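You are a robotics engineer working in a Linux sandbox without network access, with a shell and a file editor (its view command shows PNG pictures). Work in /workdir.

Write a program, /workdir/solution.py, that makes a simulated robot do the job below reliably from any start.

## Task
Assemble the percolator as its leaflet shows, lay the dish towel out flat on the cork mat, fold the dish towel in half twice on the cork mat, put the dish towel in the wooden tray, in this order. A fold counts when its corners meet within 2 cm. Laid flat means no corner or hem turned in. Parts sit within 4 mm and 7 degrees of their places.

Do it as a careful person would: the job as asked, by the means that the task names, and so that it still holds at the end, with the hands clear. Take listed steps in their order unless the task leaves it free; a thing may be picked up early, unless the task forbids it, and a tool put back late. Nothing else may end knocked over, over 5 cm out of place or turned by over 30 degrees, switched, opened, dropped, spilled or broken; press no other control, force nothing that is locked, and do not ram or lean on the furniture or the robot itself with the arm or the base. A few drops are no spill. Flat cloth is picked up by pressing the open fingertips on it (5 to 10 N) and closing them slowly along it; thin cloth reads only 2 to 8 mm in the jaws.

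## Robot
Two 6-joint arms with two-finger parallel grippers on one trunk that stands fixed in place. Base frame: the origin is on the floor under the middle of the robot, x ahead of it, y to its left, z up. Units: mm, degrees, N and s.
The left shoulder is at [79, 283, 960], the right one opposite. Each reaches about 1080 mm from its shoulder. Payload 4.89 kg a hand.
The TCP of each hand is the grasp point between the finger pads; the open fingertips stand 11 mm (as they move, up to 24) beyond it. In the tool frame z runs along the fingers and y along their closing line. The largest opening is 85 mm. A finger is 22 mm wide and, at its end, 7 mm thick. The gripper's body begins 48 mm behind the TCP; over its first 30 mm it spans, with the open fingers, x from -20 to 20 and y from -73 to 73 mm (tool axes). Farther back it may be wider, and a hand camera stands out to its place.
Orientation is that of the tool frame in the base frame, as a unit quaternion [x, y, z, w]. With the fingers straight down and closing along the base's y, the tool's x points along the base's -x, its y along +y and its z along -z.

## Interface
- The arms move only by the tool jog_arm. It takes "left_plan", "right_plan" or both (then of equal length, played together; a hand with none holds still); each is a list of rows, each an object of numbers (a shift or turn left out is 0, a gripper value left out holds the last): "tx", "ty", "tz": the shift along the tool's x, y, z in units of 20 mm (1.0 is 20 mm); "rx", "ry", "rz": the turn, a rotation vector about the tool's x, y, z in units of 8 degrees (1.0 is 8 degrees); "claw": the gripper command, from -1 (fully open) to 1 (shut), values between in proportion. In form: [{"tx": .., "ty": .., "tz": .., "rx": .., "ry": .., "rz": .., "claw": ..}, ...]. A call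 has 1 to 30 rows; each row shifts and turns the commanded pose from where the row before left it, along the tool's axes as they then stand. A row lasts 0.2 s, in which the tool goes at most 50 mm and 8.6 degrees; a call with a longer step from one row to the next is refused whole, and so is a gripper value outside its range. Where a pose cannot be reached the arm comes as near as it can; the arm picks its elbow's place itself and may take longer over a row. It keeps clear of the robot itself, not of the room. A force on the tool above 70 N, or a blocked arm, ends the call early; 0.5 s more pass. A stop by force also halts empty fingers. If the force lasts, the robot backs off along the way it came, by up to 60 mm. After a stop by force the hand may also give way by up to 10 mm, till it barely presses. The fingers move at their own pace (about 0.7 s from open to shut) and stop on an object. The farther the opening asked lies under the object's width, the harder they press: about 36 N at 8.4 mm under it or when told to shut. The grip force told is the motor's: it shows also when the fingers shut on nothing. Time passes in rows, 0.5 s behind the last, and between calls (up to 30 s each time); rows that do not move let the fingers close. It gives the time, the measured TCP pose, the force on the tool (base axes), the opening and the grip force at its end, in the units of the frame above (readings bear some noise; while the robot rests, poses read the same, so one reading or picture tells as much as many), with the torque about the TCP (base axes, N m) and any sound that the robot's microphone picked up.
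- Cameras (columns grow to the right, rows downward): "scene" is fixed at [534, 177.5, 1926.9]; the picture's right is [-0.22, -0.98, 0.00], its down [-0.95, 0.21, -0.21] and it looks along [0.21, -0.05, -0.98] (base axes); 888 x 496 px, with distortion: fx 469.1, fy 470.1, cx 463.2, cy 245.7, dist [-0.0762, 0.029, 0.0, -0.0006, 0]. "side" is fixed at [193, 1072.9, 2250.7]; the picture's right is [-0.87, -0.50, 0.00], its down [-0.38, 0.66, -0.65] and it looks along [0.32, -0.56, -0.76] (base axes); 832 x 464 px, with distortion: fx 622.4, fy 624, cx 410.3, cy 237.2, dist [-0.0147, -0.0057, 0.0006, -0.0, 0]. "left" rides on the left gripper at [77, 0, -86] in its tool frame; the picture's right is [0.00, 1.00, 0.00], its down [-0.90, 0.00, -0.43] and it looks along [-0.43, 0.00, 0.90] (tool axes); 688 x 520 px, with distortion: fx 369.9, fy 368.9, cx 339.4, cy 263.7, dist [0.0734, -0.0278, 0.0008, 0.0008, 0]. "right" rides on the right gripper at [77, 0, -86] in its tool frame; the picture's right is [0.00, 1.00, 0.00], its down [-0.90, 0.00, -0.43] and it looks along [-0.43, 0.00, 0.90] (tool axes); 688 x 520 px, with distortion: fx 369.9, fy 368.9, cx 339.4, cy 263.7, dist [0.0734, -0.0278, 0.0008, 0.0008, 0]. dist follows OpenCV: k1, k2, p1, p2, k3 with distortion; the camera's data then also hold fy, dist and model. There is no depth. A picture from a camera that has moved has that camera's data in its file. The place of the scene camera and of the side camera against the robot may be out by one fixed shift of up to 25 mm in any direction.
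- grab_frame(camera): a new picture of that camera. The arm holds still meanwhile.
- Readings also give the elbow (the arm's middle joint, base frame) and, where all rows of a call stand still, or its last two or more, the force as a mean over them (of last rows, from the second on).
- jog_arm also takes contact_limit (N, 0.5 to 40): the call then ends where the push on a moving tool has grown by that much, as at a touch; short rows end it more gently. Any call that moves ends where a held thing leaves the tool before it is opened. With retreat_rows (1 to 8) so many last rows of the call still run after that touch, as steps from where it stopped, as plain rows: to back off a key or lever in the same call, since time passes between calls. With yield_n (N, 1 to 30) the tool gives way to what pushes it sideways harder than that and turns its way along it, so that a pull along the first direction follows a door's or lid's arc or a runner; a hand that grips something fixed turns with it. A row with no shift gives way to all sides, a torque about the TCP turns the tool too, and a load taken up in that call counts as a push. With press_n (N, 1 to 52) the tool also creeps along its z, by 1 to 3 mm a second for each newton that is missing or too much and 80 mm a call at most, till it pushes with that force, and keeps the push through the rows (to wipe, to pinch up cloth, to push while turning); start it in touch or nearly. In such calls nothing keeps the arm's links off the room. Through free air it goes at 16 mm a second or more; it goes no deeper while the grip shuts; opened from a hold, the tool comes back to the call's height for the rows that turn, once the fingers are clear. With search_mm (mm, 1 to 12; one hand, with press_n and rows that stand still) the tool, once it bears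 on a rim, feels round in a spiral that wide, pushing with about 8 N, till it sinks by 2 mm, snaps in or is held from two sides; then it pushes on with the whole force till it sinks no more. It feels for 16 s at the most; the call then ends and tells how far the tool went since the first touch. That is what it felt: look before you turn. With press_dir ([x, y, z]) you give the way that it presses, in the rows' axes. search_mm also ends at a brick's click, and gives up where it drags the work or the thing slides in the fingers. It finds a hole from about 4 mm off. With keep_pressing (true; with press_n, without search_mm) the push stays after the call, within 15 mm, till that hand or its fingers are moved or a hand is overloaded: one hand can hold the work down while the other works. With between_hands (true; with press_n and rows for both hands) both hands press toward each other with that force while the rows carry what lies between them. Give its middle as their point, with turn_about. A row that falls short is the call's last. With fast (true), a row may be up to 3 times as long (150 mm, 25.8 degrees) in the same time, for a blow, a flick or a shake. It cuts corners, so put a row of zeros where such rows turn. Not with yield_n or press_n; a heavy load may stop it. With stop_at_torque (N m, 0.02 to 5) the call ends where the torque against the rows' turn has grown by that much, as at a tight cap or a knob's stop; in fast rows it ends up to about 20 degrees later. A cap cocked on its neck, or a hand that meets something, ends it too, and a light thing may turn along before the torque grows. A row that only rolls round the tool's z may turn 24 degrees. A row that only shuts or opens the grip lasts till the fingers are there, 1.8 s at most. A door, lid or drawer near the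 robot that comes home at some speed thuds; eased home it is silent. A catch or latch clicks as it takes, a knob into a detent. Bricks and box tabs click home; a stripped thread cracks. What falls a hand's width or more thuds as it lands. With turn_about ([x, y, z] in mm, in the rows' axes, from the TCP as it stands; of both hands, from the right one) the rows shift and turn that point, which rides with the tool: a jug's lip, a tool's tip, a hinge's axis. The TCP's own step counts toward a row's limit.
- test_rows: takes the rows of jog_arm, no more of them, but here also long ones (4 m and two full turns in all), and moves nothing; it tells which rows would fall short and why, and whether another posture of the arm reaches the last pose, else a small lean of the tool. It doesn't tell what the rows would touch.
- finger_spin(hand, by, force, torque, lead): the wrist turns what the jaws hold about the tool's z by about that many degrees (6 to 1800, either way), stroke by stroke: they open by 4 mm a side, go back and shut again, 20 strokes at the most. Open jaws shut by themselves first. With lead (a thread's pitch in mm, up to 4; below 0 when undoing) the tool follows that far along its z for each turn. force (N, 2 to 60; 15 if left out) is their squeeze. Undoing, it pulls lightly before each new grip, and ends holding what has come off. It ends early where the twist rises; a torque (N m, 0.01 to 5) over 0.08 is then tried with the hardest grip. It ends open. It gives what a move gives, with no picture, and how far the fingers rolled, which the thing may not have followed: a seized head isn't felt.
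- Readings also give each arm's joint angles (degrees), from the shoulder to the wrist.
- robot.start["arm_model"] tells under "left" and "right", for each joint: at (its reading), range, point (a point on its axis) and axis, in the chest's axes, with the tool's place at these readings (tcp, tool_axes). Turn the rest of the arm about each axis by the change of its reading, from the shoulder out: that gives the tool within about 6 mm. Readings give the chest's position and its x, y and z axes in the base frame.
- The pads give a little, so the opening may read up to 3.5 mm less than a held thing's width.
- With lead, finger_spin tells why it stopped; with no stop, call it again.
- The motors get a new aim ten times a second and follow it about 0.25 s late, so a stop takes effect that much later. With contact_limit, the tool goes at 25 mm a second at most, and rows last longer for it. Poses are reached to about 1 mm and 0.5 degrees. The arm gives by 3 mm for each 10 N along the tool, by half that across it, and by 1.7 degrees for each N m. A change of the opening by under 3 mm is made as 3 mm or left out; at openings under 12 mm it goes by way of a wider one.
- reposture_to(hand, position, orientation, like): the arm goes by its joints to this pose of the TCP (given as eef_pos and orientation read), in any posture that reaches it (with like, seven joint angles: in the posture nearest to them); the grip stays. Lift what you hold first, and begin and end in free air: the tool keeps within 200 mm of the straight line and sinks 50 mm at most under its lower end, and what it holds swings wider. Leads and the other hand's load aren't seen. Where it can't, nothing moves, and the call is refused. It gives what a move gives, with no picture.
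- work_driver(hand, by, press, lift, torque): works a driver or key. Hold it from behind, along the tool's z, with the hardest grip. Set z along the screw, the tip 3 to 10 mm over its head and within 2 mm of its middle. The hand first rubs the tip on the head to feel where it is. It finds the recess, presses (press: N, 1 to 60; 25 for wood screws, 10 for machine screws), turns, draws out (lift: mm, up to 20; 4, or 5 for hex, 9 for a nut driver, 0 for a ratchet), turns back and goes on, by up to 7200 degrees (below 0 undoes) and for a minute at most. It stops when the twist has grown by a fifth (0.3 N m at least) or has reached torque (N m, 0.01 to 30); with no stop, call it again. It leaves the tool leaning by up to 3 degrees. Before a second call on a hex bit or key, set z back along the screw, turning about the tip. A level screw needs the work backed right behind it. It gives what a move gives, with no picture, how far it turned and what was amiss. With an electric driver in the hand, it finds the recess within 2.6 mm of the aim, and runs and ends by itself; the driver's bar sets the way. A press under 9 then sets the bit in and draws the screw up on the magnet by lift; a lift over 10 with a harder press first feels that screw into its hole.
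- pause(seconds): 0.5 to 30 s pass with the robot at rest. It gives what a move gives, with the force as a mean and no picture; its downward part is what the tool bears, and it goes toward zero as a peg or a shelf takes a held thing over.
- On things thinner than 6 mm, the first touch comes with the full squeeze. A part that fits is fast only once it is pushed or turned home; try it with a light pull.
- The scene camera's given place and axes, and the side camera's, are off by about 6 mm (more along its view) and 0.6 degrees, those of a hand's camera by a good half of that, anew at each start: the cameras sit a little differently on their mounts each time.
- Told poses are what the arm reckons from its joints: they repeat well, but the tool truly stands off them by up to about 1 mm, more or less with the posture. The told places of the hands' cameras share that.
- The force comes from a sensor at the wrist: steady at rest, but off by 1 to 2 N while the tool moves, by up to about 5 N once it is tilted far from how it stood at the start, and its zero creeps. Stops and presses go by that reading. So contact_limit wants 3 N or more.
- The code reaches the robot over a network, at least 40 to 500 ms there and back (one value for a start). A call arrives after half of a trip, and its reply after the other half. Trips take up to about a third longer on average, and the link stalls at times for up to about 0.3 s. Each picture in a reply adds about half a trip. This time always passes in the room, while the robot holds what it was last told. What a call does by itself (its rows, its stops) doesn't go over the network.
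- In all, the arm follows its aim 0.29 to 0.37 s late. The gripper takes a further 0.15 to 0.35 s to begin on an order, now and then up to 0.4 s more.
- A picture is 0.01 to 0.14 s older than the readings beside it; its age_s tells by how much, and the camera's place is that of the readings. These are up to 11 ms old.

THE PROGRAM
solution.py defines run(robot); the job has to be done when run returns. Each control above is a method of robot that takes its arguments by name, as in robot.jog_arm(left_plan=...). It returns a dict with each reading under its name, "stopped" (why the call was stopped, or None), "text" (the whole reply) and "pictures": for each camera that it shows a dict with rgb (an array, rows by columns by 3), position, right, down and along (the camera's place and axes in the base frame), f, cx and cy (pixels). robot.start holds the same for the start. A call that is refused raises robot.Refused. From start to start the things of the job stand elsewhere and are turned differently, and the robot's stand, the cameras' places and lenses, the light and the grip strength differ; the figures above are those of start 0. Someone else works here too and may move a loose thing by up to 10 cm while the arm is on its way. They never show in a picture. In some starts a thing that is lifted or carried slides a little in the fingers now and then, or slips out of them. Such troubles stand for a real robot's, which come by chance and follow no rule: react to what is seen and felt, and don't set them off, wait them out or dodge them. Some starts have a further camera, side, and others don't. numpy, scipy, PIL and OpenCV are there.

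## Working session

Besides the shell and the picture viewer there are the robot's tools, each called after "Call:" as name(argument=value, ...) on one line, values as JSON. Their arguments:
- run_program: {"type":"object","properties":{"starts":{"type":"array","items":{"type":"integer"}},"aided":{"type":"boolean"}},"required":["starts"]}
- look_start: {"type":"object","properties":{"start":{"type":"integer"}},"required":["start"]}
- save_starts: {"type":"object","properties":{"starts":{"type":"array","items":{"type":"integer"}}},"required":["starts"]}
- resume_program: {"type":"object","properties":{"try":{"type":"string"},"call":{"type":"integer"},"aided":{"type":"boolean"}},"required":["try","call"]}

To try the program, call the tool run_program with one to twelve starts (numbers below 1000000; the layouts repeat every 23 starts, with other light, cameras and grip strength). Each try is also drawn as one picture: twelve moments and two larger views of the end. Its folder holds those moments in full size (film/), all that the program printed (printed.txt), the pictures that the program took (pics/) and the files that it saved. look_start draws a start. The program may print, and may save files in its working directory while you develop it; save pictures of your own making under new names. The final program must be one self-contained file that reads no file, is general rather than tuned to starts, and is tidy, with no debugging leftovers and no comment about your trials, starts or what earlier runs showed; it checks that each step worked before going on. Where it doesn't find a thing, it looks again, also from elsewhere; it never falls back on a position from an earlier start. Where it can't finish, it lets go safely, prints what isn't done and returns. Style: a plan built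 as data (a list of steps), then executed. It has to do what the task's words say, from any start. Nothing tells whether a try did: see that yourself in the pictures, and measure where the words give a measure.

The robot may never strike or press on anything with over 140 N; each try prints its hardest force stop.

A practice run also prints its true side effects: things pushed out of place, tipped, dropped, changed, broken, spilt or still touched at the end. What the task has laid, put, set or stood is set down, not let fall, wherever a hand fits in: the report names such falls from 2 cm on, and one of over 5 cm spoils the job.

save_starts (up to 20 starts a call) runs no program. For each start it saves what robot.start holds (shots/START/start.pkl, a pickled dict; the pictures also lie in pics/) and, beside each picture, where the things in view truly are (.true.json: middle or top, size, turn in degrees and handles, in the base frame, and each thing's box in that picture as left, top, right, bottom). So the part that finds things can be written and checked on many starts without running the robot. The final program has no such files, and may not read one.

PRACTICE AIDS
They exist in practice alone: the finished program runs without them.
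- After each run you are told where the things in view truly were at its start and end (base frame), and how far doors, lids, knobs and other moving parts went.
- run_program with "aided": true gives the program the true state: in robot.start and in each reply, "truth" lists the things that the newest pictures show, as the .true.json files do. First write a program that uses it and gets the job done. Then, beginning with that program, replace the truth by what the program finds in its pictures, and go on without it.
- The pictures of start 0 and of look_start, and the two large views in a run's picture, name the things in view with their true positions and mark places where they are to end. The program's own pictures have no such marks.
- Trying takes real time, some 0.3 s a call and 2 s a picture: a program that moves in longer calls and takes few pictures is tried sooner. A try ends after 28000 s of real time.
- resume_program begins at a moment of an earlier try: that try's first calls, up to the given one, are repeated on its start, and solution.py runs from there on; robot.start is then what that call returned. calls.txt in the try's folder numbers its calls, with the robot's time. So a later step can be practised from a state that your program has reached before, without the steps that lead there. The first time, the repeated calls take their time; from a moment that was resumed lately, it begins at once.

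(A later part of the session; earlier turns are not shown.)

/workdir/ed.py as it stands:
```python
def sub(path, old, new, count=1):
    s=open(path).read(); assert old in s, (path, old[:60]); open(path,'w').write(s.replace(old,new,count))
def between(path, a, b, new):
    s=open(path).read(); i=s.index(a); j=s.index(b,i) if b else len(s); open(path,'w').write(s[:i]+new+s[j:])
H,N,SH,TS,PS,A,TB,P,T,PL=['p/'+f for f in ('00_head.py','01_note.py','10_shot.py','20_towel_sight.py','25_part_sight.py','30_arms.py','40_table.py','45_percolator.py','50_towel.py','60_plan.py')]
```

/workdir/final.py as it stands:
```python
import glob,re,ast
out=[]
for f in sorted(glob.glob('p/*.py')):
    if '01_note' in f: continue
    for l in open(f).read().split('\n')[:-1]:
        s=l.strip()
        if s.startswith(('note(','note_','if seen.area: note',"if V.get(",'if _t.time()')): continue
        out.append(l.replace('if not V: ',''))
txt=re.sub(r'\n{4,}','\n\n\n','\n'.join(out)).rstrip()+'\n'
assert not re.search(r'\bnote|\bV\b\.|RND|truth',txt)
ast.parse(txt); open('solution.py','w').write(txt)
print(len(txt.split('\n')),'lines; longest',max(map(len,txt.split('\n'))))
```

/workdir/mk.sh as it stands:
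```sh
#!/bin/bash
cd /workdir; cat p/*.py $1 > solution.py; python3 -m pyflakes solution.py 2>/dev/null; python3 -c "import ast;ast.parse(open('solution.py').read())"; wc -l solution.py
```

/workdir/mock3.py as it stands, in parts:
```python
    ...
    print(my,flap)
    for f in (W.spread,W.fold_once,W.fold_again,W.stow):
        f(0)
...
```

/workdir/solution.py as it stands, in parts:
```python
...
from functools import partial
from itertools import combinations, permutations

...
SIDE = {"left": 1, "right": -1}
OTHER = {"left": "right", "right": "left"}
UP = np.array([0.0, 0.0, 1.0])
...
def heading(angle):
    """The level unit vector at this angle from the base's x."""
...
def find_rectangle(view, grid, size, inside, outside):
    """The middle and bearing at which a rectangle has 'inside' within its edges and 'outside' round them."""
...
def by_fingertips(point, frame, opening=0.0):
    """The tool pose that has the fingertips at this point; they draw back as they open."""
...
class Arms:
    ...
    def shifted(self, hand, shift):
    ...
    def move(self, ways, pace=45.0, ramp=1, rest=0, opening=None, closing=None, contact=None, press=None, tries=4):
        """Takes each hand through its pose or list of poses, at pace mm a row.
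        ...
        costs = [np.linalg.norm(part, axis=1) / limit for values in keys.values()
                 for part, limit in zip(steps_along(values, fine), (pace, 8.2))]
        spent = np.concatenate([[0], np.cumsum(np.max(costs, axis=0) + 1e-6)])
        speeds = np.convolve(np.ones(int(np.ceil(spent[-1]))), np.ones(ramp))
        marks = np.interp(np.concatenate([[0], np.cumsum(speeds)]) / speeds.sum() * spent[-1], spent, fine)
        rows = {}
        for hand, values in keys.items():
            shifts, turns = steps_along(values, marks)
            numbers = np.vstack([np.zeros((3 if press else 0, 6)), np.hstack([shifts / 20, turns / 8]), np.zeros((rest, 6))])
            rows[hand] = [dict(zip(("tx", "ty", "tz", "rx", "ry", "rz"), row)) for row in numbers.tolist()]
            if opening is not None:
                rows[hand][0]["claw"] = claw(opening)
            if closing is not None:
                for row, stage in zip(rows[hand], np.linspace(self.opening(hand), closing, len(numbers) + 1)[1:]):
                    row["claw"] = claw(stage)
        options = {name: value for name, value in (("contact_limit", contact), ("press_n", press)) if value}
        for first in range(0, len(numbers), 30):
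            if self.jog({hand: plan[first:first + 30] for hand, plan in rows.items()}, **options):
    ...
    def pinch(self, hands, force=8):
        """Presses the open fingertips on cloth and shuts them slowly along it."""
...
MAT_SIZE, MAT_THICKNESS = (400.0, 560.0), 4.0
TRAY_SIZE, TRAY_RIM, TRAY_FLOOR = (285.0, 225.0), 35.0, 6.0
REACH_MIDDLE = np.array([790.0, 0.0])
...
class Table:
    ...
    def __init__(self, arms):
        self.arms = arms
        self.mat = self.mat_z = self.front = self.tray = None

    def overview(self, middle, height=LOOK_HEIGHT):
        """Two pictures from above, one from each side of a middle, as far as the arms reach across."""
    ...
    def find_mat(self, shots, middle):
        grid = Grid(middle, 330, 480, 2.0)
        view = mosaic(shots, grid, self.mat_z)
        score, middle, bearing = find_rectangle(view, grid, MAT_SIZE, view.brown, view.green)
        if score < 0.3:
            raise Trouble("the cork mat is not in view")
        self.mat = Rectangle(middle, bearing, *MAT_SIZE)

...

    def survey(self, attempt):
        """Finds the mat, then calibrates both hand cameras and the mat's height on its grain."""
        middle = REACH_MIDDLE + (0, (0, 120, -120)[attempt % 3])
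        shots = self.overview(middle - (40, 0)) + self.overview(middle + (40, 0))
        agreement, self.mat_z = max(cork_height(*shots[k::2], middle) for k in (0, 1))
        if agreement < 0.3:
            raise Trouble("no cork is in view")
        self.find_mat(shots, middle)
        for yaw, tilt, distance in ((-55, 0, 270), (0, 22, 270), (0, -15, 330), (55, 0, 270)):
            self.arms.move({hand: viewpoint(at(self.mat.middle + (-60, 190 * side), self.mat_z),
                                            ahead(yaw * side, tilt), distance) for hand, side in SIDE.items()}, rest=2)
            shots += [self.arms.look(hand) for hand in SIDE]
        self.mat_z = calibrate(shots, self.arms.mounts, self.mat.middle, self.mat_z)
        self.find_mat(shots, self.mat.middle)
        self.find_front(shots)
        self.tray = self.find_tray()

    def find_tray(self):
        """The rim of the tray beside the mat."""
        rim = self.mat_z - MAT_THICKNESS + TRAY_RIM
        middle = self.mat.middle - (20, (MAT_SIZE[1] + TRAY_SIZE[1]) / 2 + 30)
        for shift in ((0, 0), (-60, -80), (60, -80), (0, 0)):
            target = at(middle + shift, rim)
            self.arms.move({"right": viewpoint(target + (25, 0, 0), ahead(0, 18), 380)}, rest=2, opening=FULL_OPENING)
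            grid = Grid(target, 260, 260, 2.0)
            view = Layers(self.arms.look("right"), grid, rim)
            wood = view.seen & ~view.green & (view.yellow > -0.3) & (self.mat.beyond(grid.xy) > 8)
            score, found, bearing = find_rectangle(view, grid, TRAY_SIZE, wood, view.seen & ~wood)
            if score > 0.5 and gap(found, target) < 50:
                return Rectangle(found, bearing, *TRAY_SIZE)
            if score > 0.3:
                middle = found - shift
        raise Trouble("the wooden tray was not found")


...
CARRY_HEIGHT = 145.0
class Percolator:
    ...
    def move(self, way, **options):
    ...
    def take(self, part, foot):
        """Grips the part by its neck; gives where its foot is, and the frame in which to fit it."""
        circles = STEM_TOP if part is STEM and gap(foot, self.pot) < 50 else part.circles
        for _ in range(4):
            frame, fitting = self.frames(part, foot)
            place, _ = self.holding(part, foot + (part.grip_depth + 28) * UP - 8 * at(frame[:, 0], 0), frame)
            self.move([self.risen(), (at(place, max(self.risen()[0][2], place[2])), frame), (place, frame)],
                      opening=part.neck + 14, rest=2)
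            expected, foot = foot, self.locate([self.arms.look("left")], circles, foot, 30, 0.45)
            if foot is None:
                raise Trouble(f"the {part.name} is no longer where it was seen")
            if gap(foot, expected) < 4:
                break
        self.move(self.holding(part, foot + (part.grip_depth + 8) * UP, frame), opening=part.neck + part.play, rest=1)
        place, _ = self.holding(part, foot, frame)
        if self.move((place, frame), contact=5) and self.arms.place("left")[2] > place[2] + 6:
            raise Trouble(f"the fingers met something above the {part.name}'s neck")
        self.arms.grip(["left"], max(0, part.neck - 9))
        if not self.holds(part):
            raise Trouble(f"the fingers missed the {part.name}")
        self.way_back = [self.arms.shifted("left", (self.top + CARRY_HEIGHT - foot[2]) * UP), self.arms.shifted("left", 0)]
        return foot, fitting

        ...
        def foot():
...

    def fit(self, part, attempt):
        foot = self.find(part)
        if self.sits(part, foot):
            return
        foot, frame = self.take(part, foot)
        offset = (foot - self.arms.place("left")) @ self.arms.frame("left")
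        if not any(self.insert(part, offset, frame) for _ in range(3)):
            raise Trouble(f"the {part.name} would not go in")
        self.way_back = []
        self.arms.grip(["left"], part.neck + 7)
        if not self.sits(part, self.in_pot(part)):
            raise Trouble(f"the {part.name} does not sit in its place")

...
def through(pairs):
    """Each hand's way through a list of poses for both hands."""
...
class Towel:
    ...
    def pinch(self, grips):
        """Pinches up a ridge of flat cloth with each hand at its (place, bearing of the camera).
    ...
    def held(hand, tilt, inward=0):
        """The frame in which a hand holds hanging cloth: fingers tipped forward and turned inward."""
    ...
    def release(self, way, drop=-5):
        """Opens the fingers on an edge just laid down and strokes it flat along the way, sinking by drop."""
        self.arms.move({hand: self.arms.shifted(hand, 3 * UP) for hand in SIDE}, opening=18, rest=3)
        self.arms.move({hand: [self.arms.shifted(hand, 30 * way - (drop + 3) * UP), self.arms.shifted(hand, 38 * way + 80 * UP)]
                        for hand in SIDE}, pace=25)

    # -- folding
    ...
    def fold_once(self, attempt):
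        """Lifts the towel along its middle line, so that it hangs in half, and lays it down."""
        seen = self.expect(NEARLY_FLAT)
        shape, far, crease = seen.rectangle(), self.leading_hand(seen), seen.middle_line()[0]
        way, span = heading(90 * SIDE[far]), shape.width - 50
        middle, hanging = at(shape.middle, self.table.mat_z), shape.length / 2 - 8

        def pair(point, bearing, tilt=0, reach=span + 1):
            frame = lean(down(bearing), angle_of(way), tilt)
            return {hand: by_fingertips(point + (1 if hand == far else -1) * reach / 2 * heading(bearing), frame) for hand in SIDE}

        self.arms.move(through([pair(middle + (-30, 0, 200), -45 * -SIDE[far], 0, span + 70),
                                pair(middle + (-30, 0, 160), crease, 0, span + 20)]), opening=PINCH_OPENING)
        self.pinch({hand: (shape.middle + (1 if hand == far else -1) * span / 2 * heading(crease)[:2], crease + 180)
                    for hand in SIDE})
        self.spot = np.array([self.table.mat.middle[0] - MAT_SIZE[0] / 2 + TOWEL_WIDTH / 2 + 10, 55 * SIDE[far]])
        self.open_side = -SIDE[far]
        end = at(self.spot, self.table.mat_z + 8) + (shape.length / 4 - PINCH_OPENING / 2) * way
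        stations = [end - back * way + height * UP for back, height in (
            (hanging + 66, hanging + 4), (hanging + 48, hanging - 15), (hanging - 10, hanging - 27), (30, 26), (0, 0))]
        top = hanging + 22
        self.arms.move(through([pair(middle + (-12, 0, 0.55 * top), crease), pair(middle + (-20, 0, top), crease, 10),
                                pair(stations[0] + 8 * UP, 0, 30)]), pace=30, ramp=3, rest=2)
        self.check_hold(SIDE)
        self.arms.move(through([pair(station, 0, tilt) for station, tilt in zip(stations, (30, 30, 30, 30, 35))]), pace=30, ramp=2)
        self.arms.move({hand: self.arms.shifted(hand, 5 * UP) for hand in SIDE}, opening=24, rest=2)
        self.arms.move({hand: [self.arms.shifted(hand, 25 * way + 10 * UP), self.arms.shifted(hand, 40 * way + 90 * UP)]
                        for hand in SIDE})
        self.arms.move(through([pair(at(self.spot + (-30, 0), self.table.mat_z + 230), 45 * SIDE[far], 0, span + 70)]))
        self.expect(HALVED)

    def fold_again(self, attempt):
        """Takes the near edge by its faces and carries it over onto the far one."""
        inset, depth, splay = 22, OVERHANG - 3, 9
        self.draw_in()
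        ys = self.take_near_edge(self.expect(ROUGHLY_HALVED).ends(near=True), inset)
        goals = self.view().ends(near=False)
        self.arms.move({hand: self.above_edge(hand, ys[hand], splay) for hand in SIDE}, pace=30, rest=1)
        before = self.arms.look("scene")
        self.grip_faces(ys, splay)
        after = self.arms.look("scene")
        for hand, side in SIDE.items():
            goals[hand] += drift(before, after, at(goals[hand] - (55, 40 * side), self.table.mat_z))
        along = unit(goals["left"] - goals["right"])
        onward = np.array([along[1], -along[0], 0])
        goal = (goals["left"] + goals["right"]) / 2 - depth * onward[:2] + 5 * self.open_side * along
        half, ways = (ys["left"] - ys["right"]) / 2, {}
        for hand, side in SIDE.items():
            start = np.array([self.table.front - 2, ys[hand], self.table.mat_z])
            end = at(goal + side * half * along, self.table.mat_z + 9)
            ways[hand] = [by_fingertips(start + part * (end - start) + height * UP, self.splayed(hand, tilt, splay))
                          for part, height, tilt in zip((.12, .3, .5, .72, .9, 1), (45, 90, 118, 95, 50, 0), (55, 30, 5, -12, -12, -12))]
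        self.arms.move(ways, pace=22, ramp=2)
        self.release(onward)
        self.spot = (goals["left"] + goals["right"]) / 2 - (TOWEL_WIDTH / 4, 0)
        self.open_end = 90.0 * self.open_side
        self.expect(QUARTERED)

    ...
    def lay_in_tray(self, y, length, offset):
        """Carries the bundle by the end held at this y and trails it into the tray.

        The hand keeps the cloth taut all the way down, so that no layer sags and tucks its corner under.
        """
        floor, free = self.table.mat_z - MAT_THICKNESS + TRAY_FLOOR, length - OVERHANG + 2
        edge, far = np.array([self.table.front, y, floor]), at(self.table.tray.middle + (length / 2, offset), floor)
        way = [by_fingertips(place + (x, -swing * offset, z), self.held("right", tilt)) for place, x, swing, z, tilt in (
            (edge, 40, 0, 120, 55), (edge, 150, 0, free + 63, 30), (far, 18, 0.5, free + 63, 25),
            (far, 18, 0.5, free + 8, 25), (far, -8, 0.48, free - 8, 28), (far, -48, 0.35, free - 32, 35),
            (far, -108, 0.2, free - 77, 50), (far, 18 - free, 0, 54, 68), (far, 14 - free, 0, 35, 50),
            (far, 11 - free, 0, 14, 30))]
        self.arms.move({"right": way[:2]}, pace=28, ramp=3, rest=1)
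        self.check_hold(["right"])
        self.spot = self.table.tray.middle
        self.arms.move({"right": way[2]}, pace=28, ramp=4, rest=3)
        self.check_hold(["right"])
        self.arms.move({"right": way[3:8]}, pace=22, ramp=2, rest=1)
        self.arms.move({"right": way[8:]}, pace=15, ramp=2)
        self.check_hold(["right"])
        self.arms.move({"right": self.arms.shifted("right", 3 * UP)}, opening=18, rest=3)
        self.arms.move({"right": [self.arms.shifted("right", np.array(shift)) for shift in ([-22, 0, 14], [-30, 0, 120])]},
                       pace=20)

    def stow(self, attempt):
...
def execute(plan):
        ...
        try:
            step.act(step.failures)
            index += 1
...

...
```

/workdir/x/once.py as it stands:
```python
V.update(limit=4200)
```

```bash
cd /workdir && cat p/10_shot.py p/25_part_sight.py; sed -n '/^def ahead/,$p' p/00_head.py
```

```text
# ---------------------------------------------------------------- pictures

CAMERA_PLACE = np.array([77.0, 0.0, -86.0])
CAMERA_AXIS = np.array([-0.431, 0.0, 0.902])
CAMERA_FRAME = np.stack([[0.0, 1.0, 0.0], np.cross(CAMERA_AXIS, [0, 1, 0]), CAMERA_AXIS], axis=1)


def viewpoint(target, frame, distance):
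    """The tool pose that has the target in the middle of the hand camera's picture."""
    return np.asarray(target, float) - frame @ (CAMERA_PLACE + distance * CAMERA_AXIS), frame


class Grid:
    """A level raster about a middle: rows run along x, columns along y."""

    def __init__(self, middle, half_x, half_y, step):
        self.step = step
        self.origin = np.array([middle[0] - half_x, middle[1] - half_y], float)
        self.shape = (int(2 * half_x / step) + 1, int(2 * half_y / step) + 1)
        self.xy = self.place(np.stack(np.indices(self.shape), axis=-1))

    def place(self, cell):
        return self.origin + np.asarray(cell, float) * self.step

    def cell(self, point):
        return (np.asarray(point, float)[..., :2] - self.origin) / self.step

    def points(self, z):
        return np.dstack([self.xy, np.full(self.shape, float(z))])

    def read(self, layer, points):
        cells = np.moveaxis(self.cell(points), -1, 0)
        return ndimage.map_coordinates(layer.astype(np.float32), cells, order=1)

    def disc(self, radius):
        size = 2 * max(1, int(round(radius / self.step))) + 1
        return cv2.getStructuringElement(cv2.MORPH_ELLIPSE, (size, size))


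class Shot:
    """A camera's picture; mount is that camera's measured turn (degrees) and shift (mm)."""

    def __init__(self, picture, camera, mount):
        self.camera, self.mount = camera, mount
        self.rgb = np.asarray(picture["rgb"], np.float32)
        self.told_place = np.array(picture["position"], float)
        axes = np.stack([picture[name] for name in ("right", "down", "along")], axis=1)
        self.told_frame = Rotation.from_matrix(axes).as_matrix()
        self.focal = np.array([picture["f"], picture.get("fy", picture["f"])], float)
        self.middle = np.array([picture["cx"], picture["cy"]], float)
        self.distortion = np.array(picture.get("dist", np.zeros(5)), float)
        self.free = np.ones(self.rgb.shape[:2], np.uint8)

    def pose(self, mount=None):
        mount = self.mount if mount is None else mount
        frame = self.told_frame @ Rotation.from_rotvec(mount[:3], degrees=True).as_matrix()
        return self.told_place + self.told_frame @ mount[3:], frame

    def project(self, points):
        place, frame = self.pose()
        local = (np.asarray(points, float) - place) @ frame
        depth = np.maximum(local[..., 2], 1e-3)
        x, y = np.clip(local[..., 0] / depth, -1.5, 1.5), np.clip(local[..., 1] / depth, -1.5, 1.5)
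        k1, k2, p1, p2, k3 = self.distortion
        r = x * x + y * y
        radial = 1 + r * (k1 + r * (k2 + r * k3))
        bent = np.stack([x * radial + 2 * p1 * x * y + p2 * (r + 2 * x * x),
                         y * radial + 2 * p2 * x * y + p1 * (r + 2 * y * y)], axis=-1)
        return self.middle + self.focal * bent

    def rays(self, pixels):
        """The base-frame directions in which these pixels (column, row) look."""
        bent = (np.asarray(pixels, float).reshape(-1, 1, 2) - self.middle) / self.focal
        flat = cv2.undistortPoints(bent, np.eye(3), self.distortion).reshape(-1, 2)
        rays = np.column_stack([flat, np.ones(len(flat))]) @ self.pose()[1].T
        return rays / np.linalg.norm(rays, axis=1, keepdims=True)

    def mask_fingers(self, opening):
        """Marks the pixels that the hand's own fingers cover."""
        frame = self.told_frame @ CAMERA_FRAME.T
        place = self.told_place - frame @ CAMERA_PLACE
        inner, tip = opening / 2 - 3, 28 - 13 * (opening / 85) ** 2
        for sign in (1, -1):
            for corners in ([(inner, tip), (inner + 16, tip), (inner + 23, -22), (inner, -22)],
                            [(inner, -20), (inner + 31, -20), (66, -70), (inner / 3, -70)]):
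                box = np.array([[x, sign * y, z] for y, z in corners for x in (-15, 15)])
                pixels = self.project(place + box @ frame.T)
                cv2.fillConvexPoly(self.free, cv2.convexHull(pixels.astype(np.int32)), 0)

    def sample(self, points, fingers_too=False):
        """The colours at a 2D array of points, and which of them are in view."""
        pixels = self.project(points).astype(np.float32)
        colours = cv2.remap(self.rgb, pixels, None, cv2.INTER_LINEAR)
        return colours, cv2.remap(self.free | fingers_too, pixels, None, cv2.INTER_NEAREST) > 0


def tints(colours):
    """Log red/green and log green/blue: shade cancels out and a colour cast only shifts them."""
    logs = np.log(colours + 6)
    return logs[..., 0] - logs[..., 1], logs[..., 1] - logs[..., 2]


def cork_tints(shot):
    """The tints of the brown surfaces in a picture, to which all colours are referred."""
    red, yellow = tints(cv2.blur(shot.rgb, (5, 5)))
    brown = (shot.free > 0) & (yellow > 0.4) & (red > 0.12) & (red < 0.7)
    if brown.sum() < 1500:
        return 0.37, 0.61
    return float(np.median(red[brown])), float(np.median(yellow[brown]))


class Layers:
    """A picture as seen from straight above, true to scale at one height."""

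    def __init__(self, shot, grid, z):
        self.colours, self.seen = shot.sample(grid.points(z))
        red, yellow = tints(cv2.GaussianBlur(self.colours, (0, 0), 0.9 / grid.step))
        cork_red, cork_yellow = cork_tints(shot)
        self.red, self.yellow = red - cork_red, yellow - cork_yellow
        self.brown = self.seen & (self.yellow > -0.22) & (np.abs(self.red) < 0.28)
        self.green = self.seen & (self.red < -0.36) & (self.yellow > -0.55)
        self.grey = np.log(self.colours.mean(axis=2) + 6)


def mosaic(shots, grid, z):
    """Layers of several pictures joined: each place is taken from the steepest view of it."""
    views = [Layers(shot, grid, z) for shot in shots]
    offs = []
    for shot, view in zip(shots, views):
        inside = cv2.erode(view.seen.astype(np.uint8), grid.disc(3)) > 0
        place = shot.pose()[0]
        offs.append(np.where(inside, np.linalg.norm(grid.xy - place[:2], axis=2) / (place[2] - z), np.inf))
    best, joined = np.argmin(offs, axis=0), views[0]
    for name in ("red", "yellow", "brown", "green", "grey"):
        setattr(joined, name, np.choose(best, [getattr(view, name) for view in views]))
    joined.seen = np.isfinite(np.min(offs, axis=0))
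    for mask in (joined.brown, joined.green):
        mask &= joined.seen
    return joined


def peak(score):
    """The place of a score map's maximum, to a fraction of a cell; None if it lies on the border."""
    i, j = np.unravel_index(np.argmax(score), score.shape)
    if i in (0, score.shape[0] - 1) or j in (0, score.shape[1] - 1):
        return None
    lines = (score[i - 1:i + 2, j], score[i, j - 1:j + 2])
    return np.array([i, j]) + [0.5 * (a - c) / min(a - 2 * b + c, -1e-9) for a, b, c in lines]


# ---------------------------------------------------------------- camera calibration

def grain(shot, grid, z):
    """The cork's grain from above, and where the picture shows cork."""
    view = Layers(shot, grid, z)
    fine, coarse = (cv2.GaussianBlur(view.grey, (0, 0), s / grid.step) for s in (max(1.0, grid.step), 6))
    return fine - coarse, cv2.erode(view.brown.astype(np.uint8), grid.disc(6)) > 0


def cork_height(first, second, middle):
    """How well the cork's grain agrees in two pictures of one camera at best, and at which height."""
    grid = Grid(middle, 300, 420, 2.0)
    best = (0.0, 0.0)
    for z in np.arange(620.0, 880.0, 5.0):
        (a, a_ok), (b, b_ok) = grain(first, grid, z), grain(second, grid, z)
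        both = a_ok & b_ok
        if both.sum() > 3000:
            best = max(best, (float(np.corrcoef(a[both], b[both])[0, 1]), z))
    return best


def match_grain(shots, grid, z, reach):
    """Places on the cork that two pictures share, as (picture, picture, ray, ray) in camera axes."""
    half, search = int(20 / grid.step), int(reach / grid.step)
    views = [grain(shot, grid, z) for shot in shots]
    whole = [cv2.erode(ok.astype(np.uint8), np.ones((2 * half + 1,) * 2, np.uint8)) > 0 for _, ok in views]
    matches = []
    for a, b in combinations(range(len(shots)), 2):
        found = []
        for i in range(half + search, grid.shape[0] - half - search, 2 * half):
            for j in range(half + search, grid.shape[1] - half - search, 2 * half):
                if whole[a][i, j] and whole[b][i, j]:
                    patch = views[a][0][i - half:i + half + 1, j - half:j + half + 1]
                    wide = half + search
                    area = views[b][0][i - wide:i + wide + 1, j - wide:j + wide + 1]
                    score = cv2.matchTemplate(area, patch, cv2.TM_CCOEFF_NORMED)
                    place = peak(score)
                    if place is not None and score.max() > 0.65:
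                        found.append([grid.place([i, j]), grid.place(np.add([i, j], place - search))])
        if len(found) >= 4:
            ends = np.concatenate([found, np.full((len(found), 2, 1), z)], axis=2)
            rays = [(ends[:, k] - shots[n].pose()[0]) @ shots[n].pose()[1] for k, n in enumerate((a, b))]
            matches.append((shots[a], shots[b], *rays))
    return matches


def calibrate(shots, mounts, middle, z):
    """Fits both hand cameras' mounts (in place) and the mat's height to the cork's grain."""
    grid = Grid(middle, 230, 310, 0.8)

    def on_cork(shot, rays, values):
        place, frame = shot.pose(values[:6] if shot.camera == "left" else values[6:12])
        rays = rays @ frame.T
        return place[:2] + rays[:, :2] * (values[12] - place[2]) / rays[:, 2:]

    def misfit(values, matches):
        apart = [(on_cork(a, rays_a, values) - on_cork(b, rays_b, values)).ravel()
                 for a, b, rays_a, rays_b in matches]
        return np.concatenate(apart + [values[:12] / np.tile([0.5] * 3 + [4.0] * 3, 2)])

    for reach in (16, 4):
        matches = match_grain(shots, grid, z, reach)
        if sum(len(match[2]) for match in matches) < 40:
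            raise Trouble("the hand cameras could not be calibrated on the cork")
        start = np.concatenate([mounts["left"], mounts["right"], [z]])
        fit = least_squares(misfit, start, args=(matches,), loss="soft_l1", f_scale=0.7)
        mounts["left"][:], mounts["right"][:], z = fit.x[:6], fit.x[6:12], float(fit.x[12])
        note("calibrate", fit.x.round(2), len(fit.fun) // 2, np.percentile(np.abs(fit.fun), [50, 90]).round(2))
    return z


# ---------------------------------------------------------------- mat and tray

def find_rectangle(view, grid, size, inside, outside):
    """The middle and bearing at which a rectangle has 'inside' within its edges and 'outside' round them."""
    evidence = (inside.astype(np.float32) - outside.astype(np.float32))
    reach = int((np.hypot(*size) / 2 + 16) / grid.step)
    padded = cv2.copyMakeBorder(evidence, reach, reach, reach, reach, cv2.BORDER_CONSTANT, value=0)
    offsets = (np.stack(np.indices((2 * reach + 1,) * 2), axis=-1) - reach) * grid.step

    def best_at(angle):
        beyond = np.maximum(np.abs(offsets @ heading(angle)[:2]) - size[0] / 2,
                            np.abs(offsets @ heading(angle + 90)[:2]) - size[1] / 2)
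        template = np.clip(-beyond / grid.step, -1, 1) * (np.abs(beyond) < 12)
        score = cv2.matchTemplate(padded, template.astype(np.float32), cv2.TM_CCORR)
        place = peak(score)
        if place is None:
            return 0.0, None, angle
        return score.max() / np.abs(template).sum(), grid.place(place), angle

    coarse = max((best_at(angle) for angle in np.arange(-45, 46, 3.0)), key=lambda found: found[0])
    return max((best_at(coarse[2] + more) for more in np.arange(-2, 2.1, 0.5)), key=lambda found: found[0])



# ---------------------------------------------------------------- seeing the percolator's parts

def edge_field(shot, grid, z):
    """The edges seen from above, as strength (0 to 1) times exp(2i * direction), and what is in view."""
    colours, seen = shot.sample(grid.points(z), fingers_too=True)
    pixel = max(grid.step, (shot.pose()[0][2] - z) / shot.focal[0]) / grid.step
    logs = np.log(colours + 12)
    slopes = sum(part * pixel * ndimage.gaussian_filter(logs, (0.8 * pixel, 0.8 * pixel, 0), order=order)
                 for part, order in ((1, (1, 0, 0)), (1j, (0, 1, 0))))
    field = (slopes ** 2).sum(axis=2)
    strength = np.sqrt(np.abs(field)) + 1e-6
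    seen = cv2.erode(seen.astype(np.uint8), grid.disc(2 * pixel * grid.step))
    return seen * field / (strength * (strength + 0.06)), seen.astype(np.float32)


def circle_scores(field, seen, step, radius):
    """For each place as a circle's middle: the edges along that circle, and the share of it in view."""
    reach = int(radius / step) + 2
    offsets = np.subtract(*np.meshgrid(np.arange(-reach, reach + 1), -1j * np.arange(-reach, reach + 1), indexing="ij"))
    ring = np.maximum(0, 1 - np.abs(np.abs(offsets) - radius / step))
    ring /= ring.sum()
    facing_out = ring * np.exp(2j * np.angle(offsets))

    def summed(layer, weights):
        return cv2.filter2D(layer.astype(np.float32), -1, weights.astype(np.float32), borderType=cv2.BORDER_CONSTANT)

    return summed(field.real, facing_out.real) + summed(field.imag, facing_out.imag), summed(seen, ring)


def find_circles(shots, circles, base_z, middle, reach, step):
    """How well a stack of level circles (radius, height) fits within reach of a middle, and where."""
    margin = max(radius for radius, _ in circles) + 4
    grid = Grid(middle, reach + margin, reach + margin, step)
    edges, share = sum(np.array(circle_scores(*edge_field(shot, grid, base_z + height), step, radius))
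                       for shot in shots for radius, height in circles)
    score = edges / np.maximum(share, 0.4 * len(shots) * len(circles))
    score[np.abs(grid.xy - middle[:2]).max(axis=2) > reach + margin / 2] = 0
    place = peak(score)
    return (0.0, middle) if place is None else (float(score.max()), grid.place(place))
def ahead(yaw, tilt):
    """Fingers raised by tilt from straight down toward the bearing yaw, the camera under them."""
    return lean(down(yaw), yaw + 180, tilt)
```

```bash
cd /workdir && python3 - <<'EOF'
from ed import *
import re
sub(A, '''            numbers = np.vstack([np.zeros((3 if press else 0, 6)), np.hstack([shifts / 20, turns / 8]), np.zeros((rest, 6))])
''', '''            numbers = np.pad(np.hstack([shifts / 20, turns / 8]), ((3 if press else 0, rest), (0, 0)))
''')
sub(P, '''        self.way_back = [self.arms.shifted("left", (self.top + CARRY_HEIGHT - foot[2]) * UP), self.arms.shifted("left", 0)]
''', '''        self.way_back = [self.arms.shifted("left", rise * UP) for rise in (self.top + CARRY_HEIGHT - foot[2], 0)]
''')
sub(T, '''        self.arms.move({hand: [self.arms.shifted(hand, 30 * way - (drop + 3) * UP), self.arms.shifted(hand, 38 * way + 80 * UP)]
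                        for hand in SIDE}, pace=25)
''', '''        shifts = (30 * way - (drop + 3) * UP, 38 * way + 80 * UP)
        self.arms.move({hand: [self.arms.shifted(hand, shift) for shift in shifts] for hand in SIDE}, pace=25)
''')
sub(T, '''            return {hand: by_fingertips(point + (1 if hand == far else -1) * reach / 2 * heading(bearing), frame) for hand in SIDE}
''', '''            return {hand: by_fingertips(point + onward[hand] * reach / 2 * heading(bearing), frame) for hand in SIDE}
''')
sub(T, '''        way, span = heading(90 * SIDE[far]), shape.width - 50
''', '''        way, span, onward = heading(90 * SIDE[far]), shape.width - 50, {far: 1, OTHER[far]: -1}
''')
sub(T, '''        self.pinch({hand: (shape.middle + (1 if hand == far else -1) * span / 2 * heading(crease)[:2], crease + 180)
''', '''        self.pinch({hand: (shape.middle + onward[hand] * span / 2 * heading(crease)[:2], crease + 180)
''')
sub(T, '''        self.arms.move(through([pair(station, 0, tilt) for station, tilt in zip(stations, (30, 30, 30, 30, 35))]), pace=30, ramp=2)
''', '''        laying = [pair(station, 0, tilt) for station, tilt in zip(stations, (30, 30, 30, 30, 35))]
        self.arms.move(through(laying), pace=30, ramp=2)
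''')
sub(T, '''                          for part, height, tilt in zip((.12, .3, .5, .72, .9, 1), (45, 90, 118, 95, 50, 0), (55, 30, 5, -12, -12, -12))]
''', '''                          for part, height, tilt in arch]
''')
sub(T, '''        half, ways = (ys["left"] - ys["right"]) / 2, {}
''', '''        half, ways = (ys["left"] - ys["right"]) / 2, {}
        arch = ((0.12, 45, 55), (0.3, 90, 30), (0.5, 118, 5), (0.72, 95, -12), (0.9, 50, -12), (1, 0, -12))
''')
between(T, '''        way = [by_fingertips(place + (x, -swing * offset, z)''', '''        self.arms.move({"right": way[:2]}, pace=28''', '''        stations = ((edge, 40, 0, 120, 55), (edge, 150, 0, free + 63, 30), (far, 18, 0.5, free + 63, 25),
                    (far, 18, 0.5, free + 8, 25), (far, -8, 0.48, free - 8, 28), (far, -48, 0.35, free - 32, 35),
                    (far, -108, 0.2, free - 77, 50), (far, 18 - free, 0, 54, 68), (far, 14 - free, 0, 35, 50),
                    (far, 11 - free, 0, 14, 30))
        way = [by_fingertips(place + (x, -swing * offset, z), self.held("right", tilt))
               for place, x, swing, z, tilt in stations]
''')
sub(T, '''        self.arms.move({"right": [self.arms.shifted("right", np.array(shift)) for shift in ([-22, 0, 14], [-30, 0, 120])]},
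                       pace=20)
''', '''        away = [self.arms.shifted("right", np.array(shift)) for shift in ([-22, 0, 14], [-30, 0, 120])]
        self.arms.move({"right": away}, pace=20)
''')
for f in ('spread','fold_once','fold_again','stow'):
    sub(T, f'def {f}(self, attempt):', f'def {f}(self):')
sub(P, 'def fit(self, part, attempt):', 'def fit(self, part):')
sub(TB, 'def survey(self, attempt):', 'def survey(self):')
sub(TB, 'middle = REACH_MIDDLE + (0, (0, 120, -120)[attempt % 3])', 'middle = REACH_MIDDLE + (0, next(self.search_shifts))')
sub(TB, '''        self.mat = self.mat_z = self.front = self.tray = None
''', '''        self.mat = self.mat_z = self.front = self.tray = None
        self.search_shifts = cycle((0, 120, -120))
''')
sub(H, 'import combinations, permutations', 'import combinations, cycle, permutations')
sub(PL, 'step.act(step.failures)', 'step.act()')
sub(SH, 'def find_rectangle(view, grid, size, inside, outside):', 'def find_rectangle(grid, size, inside, outside):')
sub(SH, 'evidence = (inside.astype(np.float32) - outside.astype(np.float32))', 'evidence = inside.astype(np.float32) - outside.astype(np.float32)')
sub(TB, 'find_rectangle(view, grid, MAT_SIZE', 'find_rectangle(grid, MAT_SIZE')
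sub(TB, 'find_rectangle(view, grid, TRAY_SIZE', 'find_rectangle(grid, TRAY_SIZE')
sub('mock3.py', 'f(0)\n', 'f()\n')
EOF
grep -n "attempt" p/*.py; python3 final.py; awk 'length>120{print FILENAME":"FNR": "$0}' solution.py; ./mk.sh x/once.py && python3 mock3.py 2>&1 | grep -E "stow|Error|Trace"; cat lg3.py
```

```text
1636 lines; longest 120
1729 solution.py
stow t216 {'lroll': 89.84, 'lstretch': 742.43, 'lbend': 103.88, 'l-sing': -1.0, '-gap': -191.0, 'rroll': 111.71, 'rstretch': 755.3, 'rbend': 244.49, 'r-sing': -0.61}
stow t216 {'lroll': 100.47, 'lstretch': 742.07, 'lbend': 104.19, 'l-sing': -1.0, '-gap': -256.0, 'rroll': 111.71, 'rstretch': 755.3, 'rbend': 246.91, 'r-sing': -0.61}
stow t209 {'lroll': 110.88, 'lstretch': 745.92, 'lbend': 104.14, 'l-sing': -1.0, '-gap': -256.0, 'rroll': 99.11, 'rstretch': 764.39, 'rbend': 267.37, 'r-sing': -0.9}
import glob,re,sys
for d in sorted(glob.glob(f'runs/{sys.argv[1]}_start{sys.argv[2] if len(sys.argv)>2 else "*"}')):
    out=[]
    for l in open(d+'/log.txt'):
        l=l.rstrip()
        if l.startswith('STEP'):
            if re.match(r'STEP (fit|find).* 0$',l): continue
            out.append('\n #'+{'lay':'L','put':'S'}.get(l.split()[1],'F2' if 'again' in l else 'F1' if 'fold' in l else l[5:]))
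        elif l.startswith('  seen'):
            m=re.search(r'(\d+x\d+) stray ([\d.]+)/\d+ area ([\d.]+) blunt \[(.*?)\]',l); a=float(m[3])
            sides=re.search(r'sides \[(.*)\]',l); sides=[int(x) for x in sides[1].split(',')] if sides else [0]
            out.append('a%d'%(a*100) if float(m[2])>22 else '%s/s%d/b%d'%(m[1],float(m[2]),max(map(int,m[4].split())))+('(%d)'%max(sides) if max(sides)<60 else '(%d)'%max(sorted(sides)[:2]) if sorted(sides)[1]<60 else ''))
        elif l.startswith('TROUBLE'): out.append('!'+l[8:].replace('the ','').replace('towel','')[:34])
        elif l.startswith('  variant'): out.append('v'+l.split()[1])
        elif l.startswith('  offset') and len(l)<14: out.append('o'+l.split()[1])
        elif l.startswith('  smooth'): out.append('SM')
        elif 'left the tool' in l: out.append('SLIP')
        elif l.startswith(('END','EXC')): out.append(l[:8])
    print(d[9:],*out)
```

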